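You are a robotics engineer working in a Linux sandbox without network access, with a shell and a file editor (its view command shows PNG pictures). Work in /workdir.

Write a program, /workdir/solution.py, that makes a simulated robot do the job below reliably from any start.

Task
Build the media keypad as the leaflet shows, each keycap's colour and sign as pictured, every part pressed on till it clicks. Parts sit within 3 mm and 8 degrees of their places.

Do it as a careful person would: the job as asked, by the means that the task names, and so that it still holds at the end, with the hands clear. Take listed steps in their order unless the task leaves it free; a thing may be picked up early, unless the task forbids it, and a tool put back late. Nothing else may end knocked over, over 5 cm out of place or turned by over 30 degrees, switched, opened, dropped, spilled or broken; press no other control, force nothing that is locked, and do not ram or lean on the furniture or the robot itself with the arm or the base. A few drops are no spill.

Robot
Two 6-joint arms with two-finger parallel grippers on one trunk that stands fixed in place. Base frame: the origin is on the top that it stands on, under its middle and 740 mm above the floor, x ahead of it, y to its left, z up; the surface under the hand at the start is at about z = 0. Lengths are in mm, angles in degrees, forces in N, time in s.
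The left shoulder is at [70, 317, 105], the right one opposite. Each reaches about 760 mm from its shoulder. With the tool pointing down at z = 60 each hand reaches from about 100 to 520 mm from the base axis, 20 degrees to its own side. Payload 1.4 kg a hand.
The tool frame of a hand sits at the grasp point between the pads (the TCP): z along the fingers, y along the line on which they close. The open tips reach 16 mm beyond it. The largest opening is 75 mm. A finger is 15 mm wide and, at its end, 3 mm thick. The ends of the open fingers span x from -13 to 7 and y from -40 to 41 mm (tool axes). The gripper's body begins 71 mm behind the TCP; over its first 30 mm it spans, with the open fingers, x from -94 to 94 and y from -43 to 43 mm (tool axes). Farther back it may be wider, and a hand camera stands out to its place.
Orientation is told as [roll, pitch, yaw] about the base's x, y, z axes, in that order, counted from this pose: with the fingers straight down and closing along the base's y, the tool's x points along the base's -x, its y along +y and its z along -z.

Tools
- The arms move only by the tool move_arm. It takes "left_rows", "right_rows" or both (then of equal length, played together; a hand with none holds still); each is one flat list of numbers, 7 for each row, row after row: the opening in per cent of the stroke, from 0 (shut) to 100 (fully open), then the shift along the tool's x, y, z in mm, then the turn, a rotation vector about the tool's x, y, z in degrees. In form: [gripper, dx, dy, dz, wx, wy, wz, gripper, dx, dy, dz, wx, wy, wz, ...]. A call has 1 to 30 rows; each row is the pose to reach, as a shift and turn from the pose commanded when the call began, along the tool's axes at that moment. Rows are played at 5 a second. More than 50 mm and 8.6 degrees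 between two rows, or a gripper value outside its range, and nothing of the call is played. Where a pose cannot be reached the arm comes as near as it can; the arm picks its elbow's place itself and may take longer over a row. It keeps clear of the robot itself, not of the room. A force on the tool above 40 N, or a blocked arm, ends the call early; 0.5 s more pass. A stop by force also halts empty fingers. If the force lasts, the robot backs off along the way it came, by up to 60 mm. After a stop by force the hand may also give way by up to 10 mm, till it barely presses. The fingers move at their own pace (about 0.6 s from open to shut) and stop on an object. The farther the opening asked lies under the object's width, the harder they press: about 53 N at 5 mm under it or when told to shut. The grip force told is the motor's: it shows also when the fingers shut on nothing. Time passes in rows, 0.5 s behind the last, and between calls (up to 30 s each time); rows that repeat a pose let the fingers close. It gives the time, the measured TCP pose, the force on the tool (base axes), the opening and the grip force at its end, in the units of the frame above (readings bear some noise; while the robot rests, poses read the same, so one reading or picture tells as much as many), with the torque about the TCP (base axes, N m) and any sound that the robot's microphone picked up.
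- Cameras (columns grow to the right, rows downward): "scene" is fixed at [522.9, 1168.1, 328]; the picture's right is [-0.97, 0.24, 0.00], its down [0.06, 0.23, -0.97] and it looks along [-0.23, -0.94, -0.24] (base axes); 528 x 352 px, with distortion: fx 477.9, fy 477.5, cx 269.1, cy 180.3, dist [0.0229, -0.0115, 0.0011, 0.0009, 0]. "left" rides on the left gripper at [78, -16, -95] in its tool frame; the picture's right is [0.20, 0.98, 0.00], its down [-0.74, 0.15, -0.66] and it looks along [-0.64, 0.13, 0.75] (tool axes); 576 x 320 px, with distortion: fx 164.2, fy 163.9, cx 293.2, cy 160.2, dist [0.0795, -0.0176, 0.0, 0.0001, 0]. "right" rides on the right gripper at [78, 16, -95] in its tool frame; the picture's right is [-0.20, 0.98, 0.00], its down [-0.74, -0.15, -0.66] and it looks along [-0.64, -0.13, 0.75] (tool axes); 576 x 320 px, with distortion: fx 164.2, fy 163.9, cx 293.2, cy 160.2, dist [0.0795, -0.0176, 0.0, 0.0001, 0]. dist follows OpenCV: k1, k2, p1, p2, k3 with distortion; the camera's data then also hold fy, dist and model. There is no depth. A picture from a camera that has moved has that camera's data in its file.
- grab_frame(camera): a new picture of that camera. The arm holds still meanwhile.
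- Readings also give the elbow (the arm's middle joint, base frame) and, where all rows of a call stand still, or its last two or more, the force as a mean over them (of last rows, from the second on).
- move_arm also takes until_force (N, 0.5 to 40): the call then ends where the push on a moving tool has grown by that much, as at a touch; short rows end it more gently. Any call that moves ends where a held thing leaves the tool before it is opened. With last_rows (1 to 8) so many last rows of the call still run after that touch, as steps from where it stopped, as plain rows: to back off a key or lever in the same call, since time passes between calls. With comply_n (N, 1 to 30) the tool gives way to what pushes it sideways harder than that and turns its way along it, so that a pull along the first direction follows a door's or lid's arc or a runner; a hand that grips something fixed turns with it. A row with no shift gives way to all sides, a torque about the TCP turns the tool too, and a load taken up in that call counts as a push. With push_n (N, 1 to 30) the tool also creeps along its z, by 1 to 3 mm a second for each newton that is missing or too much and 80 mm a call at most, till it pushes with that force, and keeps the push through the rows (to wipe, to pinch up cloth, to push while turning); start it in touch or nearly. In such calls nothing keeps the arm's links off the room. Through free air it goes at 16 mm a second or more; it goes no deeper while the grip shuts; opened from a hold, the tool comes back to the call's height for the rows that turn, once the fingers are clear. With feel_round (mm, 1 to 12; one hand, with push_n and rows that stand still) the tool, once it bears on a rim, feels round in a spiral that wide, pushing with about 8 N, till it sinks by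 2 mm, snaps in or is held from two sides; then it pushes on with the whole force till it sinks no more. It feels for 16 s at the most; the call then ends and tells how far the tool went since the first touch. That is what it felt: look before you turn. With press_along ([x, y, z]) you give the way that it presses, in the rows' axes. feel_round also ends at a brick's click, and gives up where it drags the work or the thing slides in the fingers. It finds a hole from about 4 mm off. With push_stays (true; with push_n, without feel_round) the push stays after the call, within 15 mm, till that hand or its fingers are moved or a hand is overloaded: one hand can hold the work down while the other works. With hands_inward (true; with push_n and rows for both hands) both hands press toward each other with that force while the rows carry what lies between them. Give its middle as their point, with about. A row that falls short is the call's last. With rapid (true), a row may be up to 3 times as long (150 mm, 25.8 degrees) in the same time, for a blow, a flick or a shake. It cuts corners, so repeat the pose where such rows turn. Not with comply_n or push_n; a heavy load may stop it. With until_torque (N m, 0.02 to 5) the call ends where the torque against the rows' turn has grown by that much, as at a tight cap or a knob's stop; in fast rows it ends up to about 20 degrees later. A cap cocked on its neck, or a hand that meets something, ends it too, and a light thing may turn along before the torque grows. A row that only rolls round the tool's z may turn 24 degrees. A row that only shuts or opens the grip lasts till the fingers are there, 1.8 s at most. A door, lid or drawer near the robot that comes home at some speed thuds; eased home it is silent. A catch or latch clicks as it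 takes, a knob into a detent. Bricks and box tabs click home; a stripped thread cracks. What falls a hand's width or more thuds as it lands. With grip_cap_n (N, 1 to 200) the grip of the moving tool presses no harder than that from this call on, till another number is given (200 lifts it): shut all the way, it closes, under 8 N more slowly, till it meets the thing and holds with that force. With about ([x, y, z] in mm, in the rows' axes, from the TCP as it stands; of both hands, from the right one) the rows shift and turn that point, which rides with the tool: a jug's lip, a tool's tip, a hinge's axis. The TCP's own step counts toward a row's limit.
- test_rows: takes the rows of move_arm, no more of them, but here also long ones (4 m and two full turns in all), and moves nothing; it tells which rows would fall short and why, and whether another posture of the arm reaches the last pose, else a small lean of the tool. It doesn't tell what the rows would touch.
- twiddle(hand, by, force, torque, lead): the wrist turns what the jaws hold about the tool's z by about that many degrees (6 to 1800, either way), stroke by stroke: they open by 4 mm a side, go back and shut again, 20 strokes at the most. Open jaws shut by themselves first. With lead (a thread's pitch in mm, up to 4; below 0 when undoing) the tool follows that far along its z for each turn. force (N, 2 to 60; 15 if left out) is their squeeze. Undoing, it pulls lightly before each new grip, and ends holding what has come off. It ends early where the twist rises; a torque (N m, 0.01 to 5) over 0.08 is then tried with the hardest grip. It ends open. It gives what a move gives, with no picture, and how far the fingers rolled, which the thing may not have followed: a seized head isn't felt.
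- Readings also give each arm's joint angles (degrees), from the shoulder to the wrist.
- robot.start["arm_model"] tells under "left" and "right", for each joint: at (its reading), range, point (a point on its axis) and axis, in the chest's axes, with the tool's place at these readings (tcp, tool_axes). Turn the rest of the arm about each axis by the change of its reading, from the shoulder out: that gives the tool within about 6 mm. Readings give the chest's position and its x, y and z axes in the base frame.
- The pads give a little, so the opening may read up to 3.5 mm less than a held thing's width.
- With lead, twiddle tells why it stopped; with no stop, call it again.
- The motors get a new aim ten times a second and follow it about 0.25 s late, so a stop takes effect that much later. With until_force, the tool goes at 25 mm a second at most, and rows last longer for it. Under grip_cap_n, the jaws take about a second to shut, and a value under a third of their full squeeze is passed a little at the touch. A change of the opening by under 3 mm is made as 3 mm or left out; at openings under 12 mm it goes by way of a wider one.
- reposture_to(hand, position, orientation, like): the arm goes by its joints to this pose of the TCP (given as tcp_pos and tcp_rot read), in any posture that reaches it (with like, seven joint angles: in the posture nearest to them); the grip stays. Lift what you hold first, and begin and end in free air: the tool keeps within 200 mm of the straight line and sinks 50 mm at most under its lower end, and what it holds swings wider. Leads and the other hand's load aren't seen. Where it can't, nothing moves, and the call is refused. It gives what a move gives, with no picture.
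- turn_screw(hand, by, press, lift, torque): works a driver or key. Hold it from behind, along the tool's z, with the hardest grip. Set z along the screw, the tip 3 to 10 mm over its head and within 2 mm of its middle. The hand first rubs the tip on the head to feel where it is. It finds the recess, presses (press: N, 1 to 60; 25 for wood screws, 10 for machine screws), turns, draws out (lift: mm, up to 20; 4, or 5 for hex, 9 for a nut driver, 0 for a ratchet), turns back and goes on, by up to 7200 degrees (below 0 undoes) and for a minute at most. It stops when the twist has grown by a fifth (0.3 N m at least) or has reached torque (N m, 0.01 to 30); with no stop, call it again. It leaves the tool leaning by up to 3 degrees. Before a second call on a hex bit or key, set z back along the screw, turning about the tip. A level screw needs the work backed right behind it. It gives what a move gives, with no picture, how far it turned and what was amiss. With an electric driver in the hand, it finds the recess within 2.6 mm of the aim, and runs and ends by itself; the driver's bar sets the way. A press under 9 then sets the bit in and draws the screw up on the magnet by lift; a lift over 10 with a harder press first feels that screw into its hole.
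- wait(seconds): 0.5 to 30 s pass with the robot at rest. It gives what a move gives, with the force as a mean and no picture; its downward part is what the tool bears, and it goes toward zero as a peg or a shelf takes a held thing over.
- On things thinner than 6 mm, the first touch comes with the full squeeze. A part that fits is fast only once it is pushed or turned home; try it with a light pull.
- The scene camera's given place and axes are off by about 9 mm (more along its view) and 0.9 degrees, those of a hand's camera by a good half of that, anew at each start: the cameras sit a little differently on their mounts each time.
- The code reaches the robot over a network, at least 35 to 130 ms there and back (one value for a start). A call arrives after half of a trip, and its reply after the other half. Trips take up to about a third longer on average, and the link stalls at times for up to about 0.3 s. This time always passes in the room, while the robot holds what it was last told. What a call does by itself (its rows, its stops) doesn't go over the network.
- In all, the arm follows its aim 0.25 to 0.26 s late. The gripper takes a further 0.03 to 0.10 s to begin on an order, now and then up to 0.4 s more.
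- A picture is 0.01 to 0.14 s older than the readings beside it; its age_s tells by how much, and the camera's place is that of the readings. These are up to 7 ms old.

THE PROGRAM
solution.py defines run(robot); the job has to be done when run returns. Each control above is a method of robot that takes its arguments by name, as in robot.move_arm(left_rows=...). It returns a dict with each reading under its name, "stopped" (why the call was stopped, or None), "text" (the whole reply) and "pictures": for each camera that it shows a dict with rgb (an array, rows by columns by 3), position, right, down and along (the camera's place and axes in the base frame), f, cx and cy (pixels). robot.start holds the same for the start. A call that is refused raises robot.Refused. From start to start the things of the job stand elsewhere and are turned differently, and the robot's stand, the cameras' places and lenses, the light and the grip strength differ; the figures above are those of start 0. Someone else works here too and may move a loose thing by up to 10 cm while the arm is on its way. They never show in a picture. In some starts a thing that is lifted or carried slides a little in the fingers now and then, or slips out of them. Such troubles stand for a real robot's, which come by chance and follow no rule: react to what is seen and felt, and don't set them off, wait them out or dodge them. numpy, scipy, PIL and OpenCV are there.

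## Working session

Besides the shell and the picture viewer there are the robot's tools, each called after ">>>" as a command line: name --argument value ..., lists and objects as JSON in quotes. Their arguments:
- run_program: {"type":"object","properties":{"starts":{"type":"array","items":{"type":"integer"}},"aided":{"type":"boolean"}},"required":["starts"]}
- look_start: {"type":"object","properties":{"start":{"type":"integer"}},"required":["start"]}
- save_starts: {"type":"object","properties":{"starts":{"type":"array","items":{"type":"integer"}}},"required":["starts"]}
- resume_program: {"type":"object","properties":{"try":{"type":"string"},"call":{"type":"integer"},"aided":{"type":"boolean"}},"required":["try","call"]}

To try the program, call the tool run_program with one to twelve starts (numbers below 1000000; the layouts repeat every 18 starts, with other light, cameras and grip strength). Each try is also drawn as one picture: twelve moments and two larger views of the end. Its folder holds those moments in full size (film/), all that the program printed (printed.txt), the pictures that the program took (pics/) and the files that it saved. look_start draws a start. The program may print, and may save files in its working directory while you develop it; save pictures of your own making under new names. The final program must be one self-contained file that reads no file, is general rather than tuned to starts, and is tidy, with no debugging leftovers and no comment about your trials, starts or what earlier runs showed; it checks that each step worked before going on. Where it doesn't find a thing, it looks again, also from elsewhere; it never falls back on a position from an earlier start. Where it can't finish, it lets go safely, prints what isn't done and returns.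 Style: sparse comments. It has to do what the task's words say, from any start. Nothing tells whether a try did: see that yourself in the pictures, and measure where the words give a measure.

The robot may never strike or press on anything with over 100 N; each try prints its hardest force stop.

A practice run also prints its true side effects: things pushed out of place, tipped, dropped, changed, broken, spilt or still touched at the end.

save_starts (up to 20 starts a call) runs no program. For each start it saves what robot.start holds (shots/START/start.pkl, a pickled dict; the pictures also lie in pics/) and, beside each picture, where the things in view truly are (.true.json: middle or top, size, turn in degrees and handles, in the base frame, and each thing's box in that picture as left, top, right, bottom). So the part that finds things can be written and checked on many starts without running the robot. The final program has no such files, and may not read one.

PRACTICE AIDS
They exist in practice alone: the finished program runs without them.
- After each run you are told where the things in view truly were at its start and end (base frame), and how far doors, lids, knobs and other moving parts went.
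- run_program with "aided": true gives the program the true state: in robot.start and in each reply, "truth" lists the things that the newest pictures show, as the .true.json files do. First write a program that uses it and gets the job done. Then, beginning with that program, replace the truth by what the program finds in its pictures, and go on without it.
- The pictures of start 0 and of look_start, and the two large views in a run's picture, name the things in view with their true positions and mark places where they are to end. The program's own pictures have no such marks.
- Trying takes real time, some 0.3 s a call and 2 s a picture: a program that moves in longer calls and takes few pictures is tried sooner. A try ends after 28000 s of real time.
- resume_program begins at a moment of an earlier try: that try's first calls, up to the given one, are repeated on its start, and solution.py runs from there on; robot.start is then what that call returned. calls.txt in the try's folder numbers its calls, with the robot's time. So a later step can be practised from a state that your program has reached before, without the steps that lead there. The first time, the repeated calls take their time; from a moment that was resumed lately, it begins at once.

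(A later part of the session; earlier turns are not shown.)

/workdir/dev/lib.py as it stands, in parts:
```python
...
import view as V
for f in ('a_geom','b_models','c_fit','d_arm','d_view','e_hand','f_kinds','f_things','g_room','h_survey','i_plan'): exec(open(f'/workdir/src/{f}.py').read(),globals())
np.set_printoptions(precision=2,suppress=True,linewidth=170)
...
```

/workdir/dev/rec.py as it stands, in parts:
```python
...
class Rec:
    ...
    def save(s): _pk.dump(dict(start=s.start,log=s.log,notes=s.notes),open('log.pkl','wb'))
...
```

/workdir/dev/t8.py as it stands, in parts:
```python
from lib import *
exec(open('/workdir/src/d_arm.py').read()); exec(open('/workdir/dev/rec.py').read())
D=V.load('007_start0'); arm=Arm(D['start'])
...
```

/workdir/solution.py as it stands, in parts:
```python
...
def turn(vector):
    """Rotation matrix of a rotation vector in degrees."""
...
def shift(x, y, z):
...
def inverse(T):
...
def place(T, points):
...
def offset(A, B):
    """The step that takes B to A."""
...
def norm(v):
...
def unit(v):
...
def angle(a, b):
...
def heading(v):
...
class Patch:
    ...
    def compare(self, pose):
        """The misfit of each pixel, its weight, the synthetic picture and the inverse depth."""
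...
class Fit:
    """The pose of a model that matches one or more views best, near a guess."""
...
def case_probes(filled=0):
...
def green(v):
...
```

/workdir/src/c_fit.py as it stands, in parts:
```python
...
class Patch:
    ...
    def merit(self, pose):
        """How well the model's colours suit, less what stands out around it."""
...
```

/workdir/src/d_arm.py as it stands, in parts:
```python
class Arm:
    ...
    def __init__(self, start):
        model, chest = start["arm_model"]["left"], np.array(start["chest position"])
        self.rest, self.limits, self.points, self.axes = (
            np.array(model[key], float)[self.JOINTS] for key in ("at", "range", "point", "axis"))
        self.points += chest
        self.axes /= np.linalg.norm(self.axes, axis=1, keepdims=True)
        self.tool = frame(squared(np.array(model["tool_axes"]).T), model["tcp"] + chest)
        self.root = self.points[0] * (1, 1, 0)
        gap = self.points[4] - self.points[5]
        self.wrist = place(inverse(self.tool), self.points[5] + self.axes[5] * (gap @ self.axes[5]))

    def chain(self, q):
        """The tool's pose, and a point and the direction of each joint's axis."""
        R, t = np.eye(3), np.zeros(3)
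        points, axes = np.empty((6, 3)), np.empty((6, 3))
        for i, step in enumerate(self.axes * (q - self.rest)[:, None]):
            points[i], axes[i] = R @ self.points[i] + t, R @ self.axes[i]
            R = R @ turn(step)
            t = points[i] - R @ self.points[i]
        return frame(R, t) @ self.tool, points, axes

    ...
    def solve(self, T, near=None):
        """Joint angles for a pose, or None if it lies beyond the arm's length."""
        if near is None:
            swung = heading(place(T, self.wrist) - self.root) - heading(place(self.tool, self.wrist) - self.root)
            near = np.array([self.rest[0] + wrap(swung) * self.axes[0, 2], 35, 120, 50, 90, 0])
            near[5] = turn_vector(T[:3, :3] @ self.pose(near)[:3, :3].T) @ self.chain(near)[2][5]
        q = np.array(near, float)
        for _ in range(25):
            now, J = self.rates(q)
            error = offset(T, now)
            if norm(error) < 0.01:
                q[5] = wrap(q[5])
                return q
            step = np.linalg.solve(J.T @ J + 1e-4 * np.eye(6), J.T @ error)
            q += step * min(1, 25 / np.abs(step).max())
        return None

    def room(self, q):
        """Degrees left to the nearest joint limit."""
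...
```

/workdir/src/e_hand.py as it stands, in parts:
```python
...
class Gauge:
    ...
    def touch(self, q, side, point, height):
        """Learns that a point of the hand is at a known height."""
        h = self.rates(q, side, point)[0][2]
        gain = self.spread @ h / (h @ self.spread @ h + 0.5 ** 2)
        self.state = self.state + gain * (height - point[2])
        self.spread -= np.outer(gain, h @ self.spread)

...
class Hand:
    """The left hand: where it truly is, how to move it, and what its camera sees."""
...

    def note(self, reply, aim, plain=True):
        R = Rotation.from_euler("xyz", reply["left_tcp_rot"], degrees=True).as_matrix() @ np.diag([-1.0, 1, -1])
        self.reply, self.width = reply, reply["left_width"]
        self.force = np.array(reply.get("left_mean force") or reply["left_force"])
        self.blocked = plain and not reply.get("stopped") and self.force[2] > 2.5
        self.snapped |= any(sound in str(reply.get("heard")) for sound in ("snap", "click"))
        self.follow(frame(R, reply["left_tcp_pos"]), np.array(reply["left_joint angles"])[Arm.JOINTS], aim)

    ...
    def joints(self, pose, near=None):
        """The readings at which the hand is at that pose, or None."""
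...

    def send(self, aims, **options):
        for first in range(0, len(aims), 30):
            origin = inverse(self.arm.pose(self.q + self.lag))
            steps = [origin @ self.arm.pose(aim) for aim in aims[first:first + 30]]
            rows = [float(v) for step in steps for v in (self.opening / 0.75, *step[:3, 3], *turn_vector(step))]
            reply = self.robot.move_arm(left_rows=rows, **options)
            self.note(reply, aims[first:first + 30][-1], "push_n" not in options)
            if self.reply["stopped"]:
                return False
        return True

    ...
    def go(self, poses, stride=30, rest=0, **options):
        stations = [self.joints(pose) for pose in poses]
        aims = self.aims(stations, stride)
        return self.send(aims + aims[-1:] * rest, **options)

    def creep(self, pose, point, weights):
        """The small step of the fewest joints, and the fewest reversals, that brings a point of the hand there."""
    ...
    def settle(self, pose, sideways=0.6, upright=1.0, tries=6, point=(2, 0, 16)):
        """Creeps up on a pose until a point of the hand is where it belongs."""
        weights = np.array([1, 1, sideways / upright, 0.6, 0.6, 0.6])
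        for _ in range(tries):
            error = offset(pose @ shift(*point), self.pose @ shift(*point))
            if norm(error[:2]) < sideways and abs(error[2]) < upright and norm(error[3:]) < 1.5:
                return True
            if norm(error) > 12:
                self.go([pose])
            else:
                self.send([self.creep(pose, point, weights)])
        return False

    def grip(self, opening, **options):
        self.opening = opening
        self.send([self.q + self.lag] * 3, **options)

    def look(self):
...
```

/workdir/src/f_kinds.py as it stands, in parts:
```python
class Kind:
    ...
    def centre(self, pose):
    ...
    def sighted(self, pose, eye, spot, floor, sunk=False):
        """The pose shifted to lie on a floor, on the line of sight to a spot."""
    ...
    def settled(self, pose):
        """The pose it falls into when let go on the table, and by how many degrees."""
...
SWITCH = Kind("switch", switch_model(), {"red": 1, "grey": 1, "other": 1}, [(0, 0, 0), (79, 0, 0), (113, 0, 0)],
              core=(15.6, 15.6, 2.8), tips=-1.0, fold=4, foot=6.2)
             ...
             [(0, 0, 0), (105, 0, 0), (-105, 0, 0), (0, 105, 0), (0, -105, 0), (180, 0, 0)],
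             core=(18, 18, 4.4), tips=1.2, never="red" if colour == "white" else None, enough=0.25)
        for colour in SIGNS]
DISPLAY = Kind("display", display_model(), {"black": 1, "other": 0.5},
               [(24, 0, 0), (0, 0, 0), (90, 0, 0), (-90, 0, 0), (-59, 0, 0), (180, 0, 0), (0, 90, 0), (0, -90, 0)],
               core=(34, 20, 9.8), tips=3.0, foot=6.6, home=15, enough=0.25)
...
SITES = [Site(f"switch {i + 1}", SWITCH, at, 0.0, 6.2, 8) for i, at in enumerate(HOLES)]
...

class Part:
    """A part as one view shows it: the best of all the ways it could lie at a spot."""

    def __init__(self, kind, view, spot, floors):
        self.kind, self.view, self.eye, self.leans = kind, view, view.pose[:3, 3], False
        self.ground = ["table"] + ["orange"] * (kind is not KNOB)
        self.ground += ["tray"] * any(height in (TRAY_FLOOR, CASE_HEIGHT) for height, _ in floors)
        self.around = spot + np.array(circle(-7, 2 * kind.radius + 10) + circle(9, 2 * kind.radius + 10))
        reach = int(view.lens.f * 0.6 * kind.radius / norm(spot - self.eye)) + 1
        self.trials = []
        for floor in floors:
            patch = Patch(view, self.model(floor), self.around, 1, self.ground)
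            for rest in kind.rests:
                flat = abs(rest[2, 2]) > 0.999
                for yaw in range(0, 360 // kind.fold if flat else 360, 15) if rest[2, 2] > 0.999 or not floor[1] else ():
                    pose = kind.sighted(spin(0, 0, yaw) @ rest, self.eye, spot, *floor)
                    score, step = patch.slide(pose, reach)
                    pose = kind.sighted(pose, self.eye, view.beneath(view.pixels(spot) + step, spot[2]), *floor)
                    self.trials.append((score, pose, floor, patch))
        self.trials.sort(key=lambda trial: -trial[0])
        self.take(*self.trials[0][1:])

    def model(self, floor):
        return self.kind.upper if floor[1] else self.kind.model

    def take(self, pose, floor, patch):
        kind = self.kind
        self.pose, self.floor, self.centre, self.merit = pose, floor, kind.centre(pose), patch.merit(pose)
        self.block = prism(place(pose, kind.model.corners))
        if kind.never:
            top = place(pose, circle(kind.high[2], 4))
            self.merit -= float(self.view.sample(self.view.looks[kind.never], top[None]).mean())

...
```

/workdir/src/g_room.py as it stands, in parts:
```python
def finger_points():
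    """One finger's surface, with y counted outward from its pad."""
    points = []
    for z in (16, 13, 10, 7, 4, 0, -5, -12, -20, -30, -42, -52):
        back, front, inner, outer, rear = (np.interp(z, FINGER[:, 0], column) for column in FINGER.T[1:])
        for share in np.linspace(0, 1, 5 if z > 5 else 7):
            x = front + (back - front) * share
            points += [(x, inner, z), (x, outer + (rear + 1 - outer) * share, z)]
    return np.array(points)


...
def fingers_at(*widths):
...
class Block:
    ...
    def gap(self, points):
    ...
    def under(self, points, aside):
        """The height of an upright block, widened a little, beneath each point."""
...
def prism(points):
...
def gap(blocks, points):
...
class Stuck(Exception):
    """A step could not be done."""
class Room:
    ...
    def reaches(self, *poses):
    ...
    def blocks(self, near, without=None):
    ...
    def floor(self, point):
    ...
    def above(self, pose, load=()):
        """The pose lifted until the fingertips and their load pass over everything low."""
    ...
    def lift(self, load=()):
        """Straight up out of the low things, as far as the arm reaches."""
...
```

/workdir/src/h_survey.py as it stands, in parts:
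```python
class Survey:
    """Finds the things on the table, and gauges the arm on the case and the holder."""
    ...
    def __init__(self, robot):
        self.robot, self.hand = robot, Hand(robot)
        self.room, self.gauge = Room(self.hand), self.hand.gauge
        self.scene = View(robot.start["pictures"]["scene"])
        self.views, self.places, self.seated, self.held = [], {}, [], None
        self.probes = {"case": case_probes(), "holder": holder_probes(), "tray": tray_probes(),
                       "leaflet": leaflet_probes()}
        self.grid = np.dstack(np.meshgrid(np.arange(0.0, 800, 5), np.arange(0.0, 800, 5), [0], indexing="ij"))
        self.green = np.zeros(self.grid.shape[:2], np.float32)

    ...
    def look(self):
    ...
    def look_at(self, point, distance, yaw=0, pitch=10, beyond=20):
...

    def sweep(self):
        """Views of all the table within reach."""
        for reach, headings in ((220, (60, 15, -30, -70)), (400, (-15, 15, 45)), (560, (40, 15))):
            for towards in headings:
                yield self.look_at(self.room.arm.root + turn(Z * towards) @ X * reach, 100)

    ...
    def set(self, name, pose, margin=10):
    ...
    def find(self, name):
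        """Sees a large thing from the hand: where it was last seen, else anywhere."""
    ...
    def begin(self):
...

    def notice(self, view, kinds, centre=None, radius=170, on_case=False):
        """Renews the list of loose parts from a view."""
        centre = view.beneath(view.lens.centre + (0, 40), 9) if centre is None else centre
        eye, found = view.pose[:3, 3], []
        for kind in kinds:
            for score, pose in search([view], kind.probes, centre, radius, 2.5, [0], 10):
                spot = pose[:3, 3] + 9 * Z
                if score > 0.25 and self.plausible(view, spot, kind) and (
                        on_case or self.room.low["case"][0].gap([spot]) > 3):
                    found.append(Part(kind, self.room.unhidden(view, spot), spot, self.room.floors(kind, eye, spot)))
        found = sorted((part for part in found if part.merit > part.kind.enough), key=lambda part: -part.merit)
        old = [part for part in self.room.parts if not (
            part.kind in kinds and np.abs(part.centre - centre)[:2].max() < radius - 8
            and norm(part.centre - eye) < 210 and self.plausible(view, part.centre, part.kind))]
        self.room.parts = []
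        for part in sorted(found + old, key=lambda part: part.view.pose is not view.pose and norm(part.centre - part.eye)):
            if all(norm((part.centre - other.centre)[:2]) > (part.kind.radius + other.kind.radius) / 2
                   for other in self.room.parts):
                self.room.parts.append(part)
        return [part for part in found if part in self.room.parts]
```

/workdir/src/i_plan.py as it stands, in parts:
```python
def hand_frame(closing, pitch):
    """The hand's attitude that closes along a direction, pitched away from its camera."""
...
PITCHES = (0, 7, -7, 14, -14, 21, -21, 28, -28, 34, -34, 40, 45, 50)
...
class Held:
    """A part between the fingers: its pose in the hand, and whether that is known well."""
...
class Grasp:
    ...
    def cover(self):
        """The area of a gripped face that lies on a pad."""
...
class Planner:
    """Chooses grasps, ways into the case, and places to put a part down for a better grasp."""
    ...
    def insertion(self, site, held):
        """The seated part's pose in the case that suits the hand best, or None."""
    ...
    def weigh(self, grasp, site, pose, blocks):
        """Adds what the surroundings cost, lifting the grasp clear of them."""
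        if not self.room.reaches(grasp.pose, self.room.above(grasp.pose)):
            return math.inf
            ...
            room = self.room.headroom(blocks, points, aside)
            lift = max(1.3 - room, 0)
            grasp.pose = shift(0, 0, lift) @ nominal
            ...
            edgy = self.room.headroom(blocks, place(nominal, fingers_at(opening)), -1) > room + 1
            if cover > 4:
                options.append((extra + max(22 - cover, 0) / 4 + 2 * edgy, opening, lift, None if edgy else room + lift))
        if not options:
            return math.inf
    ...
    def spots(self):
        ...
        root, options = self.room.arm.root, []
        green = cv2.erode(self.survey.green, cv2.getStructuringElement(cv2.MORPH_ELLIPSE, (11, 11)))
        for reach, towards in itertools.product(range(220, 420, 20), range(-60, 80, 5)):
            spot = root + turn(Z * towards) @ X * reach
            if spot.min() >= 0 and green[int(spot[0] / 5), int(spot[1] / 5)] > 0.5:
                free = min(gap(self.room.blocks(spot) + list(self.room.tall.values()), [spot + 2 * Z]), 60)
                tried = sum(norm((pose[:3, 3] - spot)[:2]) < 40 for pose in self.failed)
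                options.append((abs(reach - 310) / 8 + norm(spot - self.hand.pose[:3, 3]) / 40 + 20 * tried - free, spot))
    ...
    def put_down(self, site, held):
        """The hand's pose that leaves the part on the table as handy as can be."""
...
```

```bash
cd /workdir; python - <<'E'
p='src/f_kinds.py'; s=open(p).read()
a=s.index('class Part'); b=s.index('        self.ground = ["table"]')
s=s[:a]+'''class Part:
    """A loose part, where it is thought to lie."""

    def __init__(self, kind, pose):
        self.kind, self.merit = kind, 1.0
        self.lay(pose)

    def lay(self, pose):
        self.pose, self.centre, self.block = pose, self.kind.centre(pose), prism(place(pose, self.kind.model.corners))

    def refine(self):
        return self


class Sighting(Part):
    """A part as one view shows it: the best of all the ways it could lie at a spot."""

    def __init__(self, kind, view, spot, floors):
        self.kind, self.view, self.eye, self.leans = kind, view, view.pose[:3, 3], False
'''+s[b:]
s=s.replace('''        self.pose, self.floor, self.centre, self.merit = pose, floor, kind.centre(pose), patch.merit(pose)
        self.block = prism(place(pose, kind.model.corners))
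''','''        self.lay(pose)
        self.floor, self.merit = floor, patch.merit(pose)
''').replace("tips=1.2, never","tips=2.0, never")
open(p,'w').write(s)
p='src/h_survey.py'; s=open(p).read()
s=s.replace("found.append(Part(","found.append(Sighting(")
s=s.replace("for part in sorted(found + old, key=lambda part: part.view.pose is not view.pose and norm(part.centre - part.eye)):","for part in found + old:")
s=s.replace(", radius=170, on_case=False):",", radius=170):").replace("on_case or self.room","self.dropped or self.room").replace("self.views, self.places, self.seated, self.held = [], {}, [], None","self.views, self.places, self.seated, self.held, self.dropped = [], {}, [], None, False")
open(p,'w').write(s)
p='src/g_room.py'; s=open(p).read()
s=s.replace("for z in (16, 13, 10,","for z in (16.8, 13, 10,")
open(p,'w').write(s)
p='src/d_arm.py'; s=open(p).read()
s=s.replace('''        if near is None:
            swung''','''        if norm(place(T, self.wrist) - self.points[1]) > self.length:
            return None
        if near is None:
            swung''')
s=s.replace('''    def chain(self''','''    def chain(self''').replace('''(gap @ self.axes[5]))
''','''(gap @ self.axes[5]))
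        self.length = np.linalg.norm(np.diff([*self.points[1:4], place(self.tool, self.wrist)], axis=0), axis=1).sum()
''')
open(p,'w').write(s)
p='src/e_hand.py'; s=open(p).read()
s=s.replace("def note(self, reply, aim, plain=True):","def note(self, reply, aim, plain=True, touching=False):")
s=s.replace('not reply.get("stopped") and self.force[2] > 2.5','not reply.get("stopped") and (touching or self.force[2] > 2.5)')
s=s.replace("def send(self, aims, **options):","def send(self, aims, touching=False, **options):").replace('"push_n" not in options)','"push_n" not in options, touching)')
s=s.replace('''    def grip(self, opening, **options):
        self.opening = opening
        self.send([self.q + self.lag] * 3, **options)
''','''    def stay(self, rows, **options):
        return self.send([self.q + self.lag] * rows, **options)

    def grip(self, opening):
        self.opening = opening
        self.stay(3)
''')
s=s.replace('''        stations = [self.joints(pose) for pose in poses]
        aims = self.aims(stations, stride)
''','''        stations = [self.joints(pose) for pose in poses]
        if any(self.arm.room(q) < 0 for q in stations):
            return False
        aims = self.aims(stations, stride)
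''')
s=s.replace('''            if norm(error) > 12:
                self.go([pose])
            else:
                self.send([self.creep(pose, point, weights)])
''','''            if not (self.go([pose]) if norm(error) > 12 else self.send([self.creep(pose, point, weights)])):
                break
''').replace("(h @ self.spread @ h + 0.5 ** 2)","(h @ self.spread @ h + 0.7 ** 2)")
open(p,'w').write(s)
p='src/i_plan.py'; s=open(p).read()
s=s.replace("lift = max(1.3 - room, 0)","lift = max(0.5 - room, 0)").replace("if cover > 4:","if cover > 1.5:").replace("max(22 - cover, 0) / 4 + 2 * edgy","max(22 - cover, 0) / 5 + 8 / cover + 2 * edgy")
s=s.replace('''        green = cv2.erode(self.survey.green, cv2.getStructuringElement(cv2.MORPH_ELLIPSE, (11, 11)))
''','''        green = 5 * cv2.distanceTransform(np.uint8(self.survey.green > 0.5), cv2.DIST_L2, 5)
''').replace('''            if spot.min() >= 0 and green[int(spot[0] / 5), int(spot[1] / 5)] > 0.5:
                free = min(gap(self.room.blocks(spot) + list(self.room.tall.values()), [spot + 2 * Z]), 60)
''','''            free = min(gap(self.room.blocks(spot) + list(self.room.tall.values()), [spot + 2 * Z]), 60,
                       green[max(int(spot[0] / 5), 0), max(int(spot[1] / 5), 0)])
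            if free > 25:
''').replace("range(-60, 80, 5)","range(-55, 70, 5)")
open(p,'w').write(s)
E
cat > src/j_job.py <<'E'


class Mishap(Exception):
    """Something did not go as planned; the step is begun anew."""


def raised(pose, height):
    return shift(0, 0, height) @ pose


class Job:
    """Picks each part, turns it handy if need be, and presses it home."""

    def __init__(self, robot):
        self.survey = Survey(robot)
        self.hand, self.room, self.planner = self.survey.hand, self.survey.room, Planner(self.survey)

    def check(self, arrived=True):
        if self.survey.held and self.hand.width < 1.5:
            raise Mishap("it slipped out")
        if not arrived:
            raise Mishap("the arm was stopped")

    def go(self, pose, **options):
        self.check(self.hand.go([pose], **options))

    def travel(self, pose):
        load = self.survey.load
        self.check(self.room.travel(self.room.above(pose, load), load))

    def feel(self, pose):
        """Goes down past a pose; how far above it the hand was stopped, or None."""
        for depth in (4, 7.5):
            self.go(raised(pose, -depth), stride=4, rest=1, touching=True)
            height = self.hand.pose[2, 3] - pose[2, 3]
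            if height > 2 - depth:
                return height
        return None

    def wanted(self):
        return list({site.kind.name: site.kind for site in SITES if site not in self.survey.seated}.values())

    def refresh(self, near):
        """Finds the holder and the tray anew if they lay near a point."""
        for name in ("holder", "tray"):
            if self.room.low[name][0].gap([near]) < 110:
                self.survey.notice(self.survey.find(name), self.wanted())

    def choose(self, kind):
        """The handiest known part of a kind; looks round for one if none is known."""
        def effort(part):
            tried = sum(norm((pose[:3, 3] - part.centre)[:2]) < 30 for pose in self.planner.failed)
            return norm(part.centre - self.room.arm.root) + 400 * tried - 300 * min(part.merit, 0.5)

        views = itertools.chain(self.survey.sweep(), self.survey.sweep(60))
        while not any(part.kind is kind for part in self.room.parts):
            self.hand.opening = 75
            view = next(views, None)
            if view is None:
                raise Stuck(f"no {kind.name} is to be seen")
            self.survey.notice(view, [kind])
        return min((part for part in self.room.parts if part.kind is kind), key=effort)

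    def examine(self, view, kind, near):
        """The part of a kind nearest to a point, measured closely and with its neighbours noted, or None."""
        if self.room.low["holder"][0].gap([near]) < 45:
            self.survey.track("holder", view)
        for kinds, radius in (([kind], 130), (self.wanted(), 55)):
            parts = [part for part in self.survey.notice(view, kinds, near, radius) if part.kind is kind]
            if not parts:
                return None
            part = min(parts, key=lambda part: norm(part.centre - near))
            near = part.centre
        return part.refine()

    def approach(self, site):
        """Brings the open fingers just over a part."""
        part, grasp, wide = self.choose(site.kind).refine(), None, False
        near = part.centre
        for _ in range(6):
            last, grasp = grasp, part and self.planner.grasp(site, part.pose, part, like=grasp)
            step = offset(grasp.pose, last.pose) if grasp and last else np.full(6, 99)
            if norm(step[:2]) < 8 and norm(step[3:]) < 15:
                return part, grasp
            if grasp:
                self.hand.opening, wide = grasp.opening, False
                self.travel(grasp.pose)
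                tips = place(grasp.pose, fingers_at(grasp.opening))
                top = max([24] + [block.under(tips, 15).max() for block in self.room.blocks(near)])
                self.go(raised(grasp.pose, top + 4 - tips[:, 2].min()), rest=1)
                view = self.survey.look()
            elif not wide:
                self.hand.opening, wide = 75, True
                view = self.survey.look_at(near, 55, 0, 10, 30)
            else:
                break
            part = self.examine(view, site.kind, near)
            near = part.centre if part else near
        if part:
            self.planner.failed.append(part.pose)
        else:
            self.room.parts = [other for other in self.room.parts if norm((other.centre - near)[:2]) > 15]
        self.refresh(near)
        raise Mishap("no way to grasp it" if part else "it is not where it was")

    def take(self, site):
        kind, hand = site.kind, self.hand
        part, grasp = self.approach(site)
        pose, goal, hand.opening = part.pose, grasp.pose, grasp.opening
        over = 2 * part.block.half[2] + 2.5 - place(goal, fingers_at(grasp.opening))[:, 2].min()
        self.go(raised(goal, over))
        hand.settle(raised(goal, over), 0.7, 1.5)
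        self.planner.failed.append(goal)
        if grasp.drop is None:
            self.go(goal, stride=4, rest=1, touching=True)
            height, error = hand.pose[2, 3] - goal[2, 3], 0
        else:
            height = self.feel(raised(goal, -grasp.drop))
            height = error = -3 if height is None else height
        if height > 3.5:
            raise Mishap("a finger met something")
        touch = hand.q, hand.side, place(hand.pose, (1.85, 0, 16))
        pose = kind.sighted(pose, part.eye, part.centre, part.floor[0] + error, part.floor[1])
        goal = shift(*(pose - part.pose)[:3, 3]) @ goal
        self.go(goal, stride=4)
        hand.settle(goal, 1.3, 0.5, 4)
        hand.grip(0)
        if hand.width < 1.5:
            hand.grip(grasp.opening)
            raise Mishap("the fingers shut on nothing")
        self.planner.failed.pop()
        self.room.parts.remove(part)
        held = self.survey.held = Held(kind, grasp.held(hand.pose, pose), -2.2 < hand.width - grasp.width < 0.3)
        level_part = not part.leans and pose[2, 2] > 0.99
        self.measure_hold(self.survey.look(), (3, 0.3, 0.2, 0.5, 0.7 if level_part else 4, 0.7))
        held.sure &= not part.leans or kind is DISPLAY
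        if grasp.drop is not None:
            self.survey.gauge.touch(*touch, touch[2][2] - error)
        self.check(self.room.lift(self.survey.load))

    def measure_hold(self, view, slack):
        """Fits the held part in a view; the slack runs across, along the closing line, and down."""
        held, axes = self.survey.held, hand_frame(view.hand[:3, 1], 0)[:3, :3]
        stiffness = np.kron(np.eye(2), axes) @ np.diag(1 / np.square(slack)) @ np.kron(np.eye(2), axes.T)
        guess = view.hand @ held.pose
        around = place(guess, held.kind.model.corners)
        fit = min((Fit(held.kind.model, [view], shift(*axes[:, 0] * aside) @ guess, stiffness, ((1, 12),), guess, around)
                   for aside in (0, 2, -2)), key=lambda fit: fit.cost)
        held.pose = inverse(view.hand) @ fit.pose
        return fit, offset(fit.pose, guess)

    def set_down(self, site):
        held, hand = self.survey.held, self.hand
        pose, rest = self.planner.put_down(site, held)
        self.travel(pose)
        self.go(raised(pose, 7), stride=15)
        height = self.feel(pose)
        if height is not None and height > 6:
            self.planner.failed.append(pose)
            raise Mishap("something lies in the way")
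        self.go(raised(hand.pose, 0.5))
        self.let_go(10)
        self.room.parts.append(Part(held.kind, rest))

    def let_go(self, more):
        self.survey.held = None
        self.hand.grip(self.hand.width + more)

    def see_case(self):
        """A view in which the case has been measured; None if it had to be sought."""
        view = self.survey.look()
        if self.survey.track("case", view):
            return view
        self.survey.track("case", self.survey.find("case"))
        return None

    def insert(self, site):
        """Puts the held part into its place; false if it has to be grasped anew."""
        held, hand, places, over_it = self.survey.held, self.hand, self.survey.places, False

        def goal(height):
            return places["case"] @ raised(seat, height) @ inverse(held.pose)

        for _ in range(5):
            seat = self.planner.insertion(site, held.pose) if held.sure else None
            if seat is None:
                return False
            if not over_it:
                self.travel(goal(0))
                if self.see_case() is None:
                    continue
            self.go(goal(site.clear + 2), rest=1)
            view = self.see_case()
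            over_it = view is not None
            if not over_it:
                continue
            self.follow_hold(view)
            for height in sorted({site.clear, site.entry + 1.8}, reverse=True):
                self.go(goal(height))
                hand.settle(goal(height), 0.45, 1.0, 7)
            hand.snapped = False
            self.go(goal(-3), stride=4, rest=1, touching=True)
            height = (inverse(places["case"] @ seat) @ hand.pose @ held.pose)[2, 3]
            if hand.snapped or height < 0.62 * site.entry:
                self.fasten(site)
                return True
            self.follow_hold(self.survey.look())
            self.go(raised(hand.pose, site.clear + 2 - height), stride=6)
        return False

    def follow_hold(self, view):
        """Checks that the part still sits in the fingers as it did."""
        held = self.survey.held
        before = held.pose
        _, step = self.measure_hold(view, (1.5, 0.3, 1.5, 0.5, 3, 0.7))
        if norm(step[:3]) < 0.7 and norm(step[3:]) < 5:
            held.pose = before

    def push(self):
        for force in (20, 30):
            if not self.hand.snapped:
                self.check(self.hand.stay(7, push_n=force))
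        self.hand.stay(8, push_n=1)

    def fasten(self, site):
        """Presses a part that has entered its place till it clicks, at first as it is held."""
        hand, kind = self.hand, site.kind
        if kind is not SWITCH or hand.snapped:
            self.push()
        else:
            self.go(raised(hand.pose, 0.3))
        self.let_go(7)
        top = self.survey.places["case"] @ site.pose @ shift(0, 0, kind.high[2])
        if not hand.snapped:
            closing = unit(hand.pose[:3, 1] * (1, 1, 0))
            poses = [shift(*top[:3, 3]) @ hand_frame(closing, pitch) @ shift(-1.85, 0, -16.8) for pitch in PITCHES[:5]]
            pose = next((pose for pose in poses if self.room.reaches(pose)), poses[0])
            self.go(raised(hand.pose, pose[2, 3] + 7 - hand.pose[2, 3]), stride=8)
            hand.grip(0)
            self.go(raised(pose, 5))
            hand.settle(raised(pose, 5), 0.8, 1.5, 4)
            self.go(raised(pose, -2), stride=4, touching=True)
            if hand.pose[2, 3] < pose[2, 3] + 4:
                self.push()
            if not hand.snapped and not -2 < hand.pose[2, 3] - pose[2, 3] < 1.3:
                self.survey.dropped = True
                self.room.parts.append(Part(kind, self.survey.places["case"] @ site.pose))
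                raise Mishap("it did not go home")
        self.survey.seated.append(site)
        self.survey.dropped = False
        self.survey.probes["case"] = case_probes(min(len(self.survey.seated), 6))
        self.survey.set("case", self.survey.places["case"])
        self.room.lift()

    def recover(self):
        held = self.survey.held
        if held and self.hand.width < 1.5:
            self.survey.held, self.survey.dropped = None, True
            self.room.parts.append(Part(held.kind, held.kind.settled(self.hand.pose @ held.pose)[0]))
        self.room.lift(self.survey.load)

    def mount(self, site):
        for _ in range(16):
            try:
                if self.survey.held is None:
                    self.take(site)
                if self.insert(site):
                    return
                self.set_down(site)
            except Mishap as mishap:
                print(f"{site.name}: {mishap}; trying again")
                self.recover()
        raise Stuck(f"the {site.name} could not be fitted")

    def withdraw(self):
        """Puts down what is held and leaves the hand clear."""
        try:
            if self.survey.held:
                self.set_down(SITES[len(self.survey.seated)])
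        except (Mishap, Stuck):
            self.let_go(10)
        self.room.lift()
        self.hand.go([raised(self.hand.pose, 40)])

    def work(self):
        try:
            self.survey.begin()
            for site in SITES:
                self.mount(site)
        except Stuck as stuck:
            print(f"Stopped: {stuck}.")
        self.withdraw()
        missing = [site.name for site in SITES if site not in self.survey.seated]
        print("Not fitted: " + ", ".join(missing) if missing else "The keypad is built.")
E
cat > src/z_run.py <<'E'


def run(robot):
    Job(robot).work()
E
python - <<'E'
p='/workdir/src/h_survey.py'; s=open(p).read()
s=s.replace('def sweep(self):','def sweep(self, yaw=0):').replace("turn(Z * towards) @ X * reach, 100)","turn(Z * (towards + yaw / 5)) @ X * reach, 100, yaw)")
open(p,'w').write(s)
E
sed -i "s/'i_plan'):/'i_plan','j_job'):/" dev/lib.py
cat > dev/x0.py <<'E'
_out=open('out.txt','w'); _t0=_tm.process_time(); _R=[None]
def print(*a,**k):
    _out.write('[%d] '%len(_R[0].log)+' '.join(str(x) for x in a)+'\n'); _out.flush()
def show(fit,k=3,i=0):
    p=fit.patches[i]; m,w,dr,_,_=p.compare(fit.pose)
    im=np.hstack([p.rgb,dr*(0.3+0.7*w[...,None]),128+2*m*w[...,None]]).clip(0,255).astype(np.uint8)
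    return cv2.resize(im[::-1,::-1],None,fx=k,fy=k,interpolation=cv2.INTER_NEAREST)
def keep(tag,fit): _R[0].note('fit',tag,show(fit,1))
def after(cls,name):
    def deco(f):
        old=getattr(cls,name)
        def new(s,*a,**k):
            r=old(s,*a,**k); f(s,r,*a,**k); return r
        setattr(cls,name,new)
    return deco
def A(v,n=1): return '['+' '.join('%.*f'%(n,x) for x in v)+']'
def tell(near,r=35):
    for n,k,o in _R[0].log[::-1]:
        if n=='grab_frame':
            return ' '.join('%s%s y%d t%d;'%(t['name'][:6],A(t['centre'],0),t['yaw'],t['tilt']) for t in o.get('truth',[]) if norm(np.array(t['centre'][:2])-near[:2])<r and t['name'] not in('keypad case','switch holder','keycap tray'))
@after(Gauge,'learn')
def _(s,r,name,h,v,f): print('learn',name,'mis %.0f surprise %.1f'%(f.misfit,r)); keep(name,f)
@after(Survey,'begin')
def _(s,r): print('survey',{n:A([*p[:2,3],heading(p[:3,0])],0) for n,p in s.places.items()},[(p.kind.name[:3],A(p.centre[:2],0),round(p.merit,1)) for p in s.room.parts],'cpu %d'%(_tm.process_time()-_t0))
@after(Survey,'find')
def _(s,r,name): print('found',name,A([*s.places[name][:2,3],heading(s.places[name][:3,0])],0))
_track=Survey.track
def track(s,name,view):
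    old=s.places[name]; r=_track(s,name,view)
    print('   track',name,(A(offset(s.places[name],old)[[0,1,2,5]])+' mis %.0f'%s.tracked.misfit) if r else 'FAILED')
    if r: keep(name,s.tracked)
    return r
Survey.track=track
@after(Job,'examine')
def _(s,p,view,kind,near):
    if p: keep('part',p.found)
    print('  examine',p and '%s y%d t%d m%.2f fl%s lean%d moved %.1f'%(A(p.centre),heading(p.pose[:3,0]),angle(p.pose[:3,2],Z),p.merit,p.floor,p.leans,norm(p.centre-near)),tell(near,25))
@after(Job,'approach')
def _(s,r,site): g=r[1]; print('  grasp c%.1f p%d sk%d o%.0f cov%d drop %s'%(g.cost,g.pitch,g.skew,g.opening,g.cover(),g.drop and round(g.drop,1)),'r%d'%norm((g.pose[:3,3]-s.room.arm.root)[:2]))
@after(Job,'feel')
def _(s,r,pose): print('  feel',r and round(r,1),'xy',A(offset(s.hand.pose,pose)[:2]),'F',A(s.hand.force))
@after(Job,'measure_hold')
def _(s,r,view,slack):
    f,d=r; R=view.hand[:3,:3]; keep('hold',f); print('   hold step',A(R.T@d[:3]),A(R.T@d[3:]),'at',A(s.survey.held.pose[:3,3]),'mis %.0f w %.1f'%(f.misfit,s.hand.width),'sure',s.survey.held.sure)
@after(Planner,'put_down')
def _(s,r,site,held): print('  put down at',A(r[1][:2,3],0),'tilt hand %d part %d'%(angle(r[0][:3,2],-Z),angle((r[0]@held.pose)[:3,2],Z)))
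_send=Hand.send
def send(s,aims,touching=False,**k):
    r=_send(s,aims,touching,**k); J=_R[0].job; site=SITES[min(len(J.survey.seated),len(SITES)-1)]; rp=s.reply
    if rp.get('stopped') or rp.get('heard'): print('   !!',rp.get('stopped'),rp.get('heard'),'F',A(s.force),'w',s.width)
    if (touching or k.get('push_n')) and 'case' in J.survey.places:
        T=inverse(J.survey.places['case']@site.pose)@s.pose; h=J.survey.held
        if norm(T[:2,3])<15: print('   ','push %s'%k['push_n'] if k else 'down',('part '+A((T@h.pose)[:3,3])+' t%.0f'%angle((T@h.pose)[:3,2],Z)) if h else 'tip '+A(place(T,(1.85,0,16.8))-Z*site.kind.high[2]),'F',A(s.force))
    return r
Hand.send=send
_mount=Job.mount
def mount(s,site): print('==',site.name,'t %.0f cpu %d'%(s.hand.reply.get('time',0),_tm.process_time()-_t0)); _mount(s,site)
Job.mount=mount
def run(robot):
    robot=_R[0]=Rec(robot)
    try:
        robot.job=Job(robot); work(robot.job)
    except Exception:
        import traceback; print(traceback.format_exc())
    robot.save()
E
cat > dev/mk.sh <<'E'
#!/bin/bash
cd /workdir; cat src/[a-y]_*.py dev/rec.py dev/x0.py dev/$1.py > solution.py; python -c "compile(open('solution.py').read(),'s','exec')"
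E
cat > dev/f1.py <<'E'
def work(job): job.work()
E
cat > dev/f2.py <<'E'
def work(job):
    SITES[:]=[SITES[0],SITES[12],SITES[13]]; job.work()
E
dev/mk.sh f2
```

```text
(no output)
```

>>> run_program --starts '[0,12]' --aided true

```text
start 0: the program ran to its end; ended at 363 s after 218 calls; force stops 0; side effects: none; picture: runs/018_start0/film.png
truly, at the start (base frame, mm): keypad case middle [353.0, 346.0, 14.0], turned -33.0 degrees; key switch middle [571.0, 353.0, 8.0], turned 78.0 degrees; key switch middle [542.0, 387.0, 8.0], turned 105.0 degrees; key switch middle [605.0, 435.0, 8.0], turned -139.0 degrees; key switch middle [525.0, 589.0, 8.0], turned 51.0 degrees; key switch middle [492.0, 561.0, 8.0], turned 102.0 degrees; key switch middle [478.0, 353.0, 8.0], turned -20.0 degrees; blue keycap middle [154.0, 168.0, 9.0], turned -128.0 degrees; green keycap middle [221.0, 176.0, 9.0], turned -128.0 degrees; purple keycap middle [124.0, 130.0, 9.0], turned -128.0 degrees; yellow keycap middle [162.0, 100.0, 9.0], turned -128.0 degrees; red keycap middle [183.0, 206.0, 9.0], turned -128.0 degrees; white keycap middle [192.0, 138.0, 9.0], turned -128.0 degrees; display module middle [374.0, 455.0, 10.0], turned 66.0 degrees; copper knob middle [112.0, 76.0, 12.0], turned -128.0 degrees; switch holder middle [495.0, 467.0, 6.0], turned -135.0 degrees
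truly, at the end (base frame, mm): keypad case middle [352.0, 345.0, 14.0], turned -34.0 degrees; key switch middle [571.0, 353.0, 8.0], turned 78.0 degrees; key switch middle [542.0, 387.0, 8.0], turned 105.0 degrees; key switch middle [605.0, 435.0, 8.0], turned -139.0 degrees; key switch middle [328.0, 384.0, 19.0], turned -34.0 degrees; key switch middle [492.0, 561.0, 8.0], turned 102.0 degrees; key switch middle [478.0, 353.0, 8.0], turned -20.0 degrees; blue keycap middle [154.0, 168.0, 9.0], turned -128.0 degrees; green keycap middle [221.0, 176.0, 9.0], turned -128.0 degrees; purple keycap middle [124.0, 130.0, 9.0], turned -128.0 degrees; yellow keycap middle [162.0, 100.0, 9.0], turned -128.0 degrees; red keycap middle [183.0, 206.0, 9.0], turned -128.0 degrees; white keycap middle [192.0, 138.0, 9.0], turned -128.0 degrees; display module middle [395.0, 341.0, 20.0], turned -33.0 degrees; copper knob middle [112.0, 76.0, 12.0], turned -128.0 degrees; switch holder middle [495.0, 466.0, 6.0], turned -135.0 degrees

start 12: the program ran to its end; ended at 1015 s after 876 calls; force stops 1, the hardest at 40 N; side effects: kp switch4 is still touched; picture: runs/018_start12/film.png
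truly, at the start (base frame, mm): keypad case middle [390.0, 297.0, 14.0], turned -43.0 degrees; key switch middle [606.0, 482.0, 8.0], turned 6.0 degrees; key switch middle [568.0, 407.0, 8.0], turned -165.0 degrees; key switch middle [513.0, 398.0, 8.0], turned 64.0 degrees; key switch middle [402.0, 468.0, 8.0], turned -146.0 degrees; key switch middle [375.0, 443.0, 8.0], turned -155.0 degrees; key switch middle [516.0, 579.0, 8.0], turned 154.0 degrees; blue keycap middle [156.0, 198.0, 9.0], turned -133.0 degrees; green keycap middle [224.0, 201.0, 9.0], turned -133.0 degrees; red keycap middle [189.0, 233.0, 9.0], turned -133.0 degrees; white keycap middle [192.0, 165.0, 9.0], turned -133.0 degrees; display module middle [449.0, 500.0, 11.0], turned -11.0 degrees; keypad leaflet middle [455.0, 65.0, 133.0], turned -127.0 degrees; switch holder middle [495.0, 467.0, 6.0], turned -135.0 degrees; keycap tray middle [158.0, 164.0, 5.0], turned -133.0 degrees
truly, at the end (base frame, mm): keypad case middle [390.0, 298.0, 14.0], turned -46.0 degrees; key switch middle [606.0, 482.0, 8.0], turned 6.0 degrees; key switch middle [568.0, 407.0, 8.0], turned -165.0 degrees; key switch middle [513.0, 398.0, 8.0], turned 64.0 degrees; key switch middle [402.0, 468.0, 8.0], turned -146.0 degrees; key switch middle [378.0, 339.0, 26.0], turned 43.0 degrees; key switch middle [516.0, 579.0, 8.0], turned 154.0 degrees; blue keycap middle [156.0, 198.0, 9.0], turned -133.0 degrees; green keycap middle [224.0, 201.0, 9.0], turned -133.0 degrees; purple keycap middle [124.0, 163.0, 9.0], turned -133.0 degrees; yellow keycap middle [159.0, 130.0, 9.0], turned -133.0 degrees; red keycap middle [189.0, 233.0, 9.0], turned -133.0 degrees; white keycap middle [192.0, 165.0, 9.0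], turned -133.0 degrees; display module middle [449.0, 500.0, 11.0], turned -11.0 degrees; copper knob middle [108.0, 110.0, 12.0], turned -133.0 degrees; switch holder middle [495.0, 467.0, 6.0], turned -135.0 degrees
```

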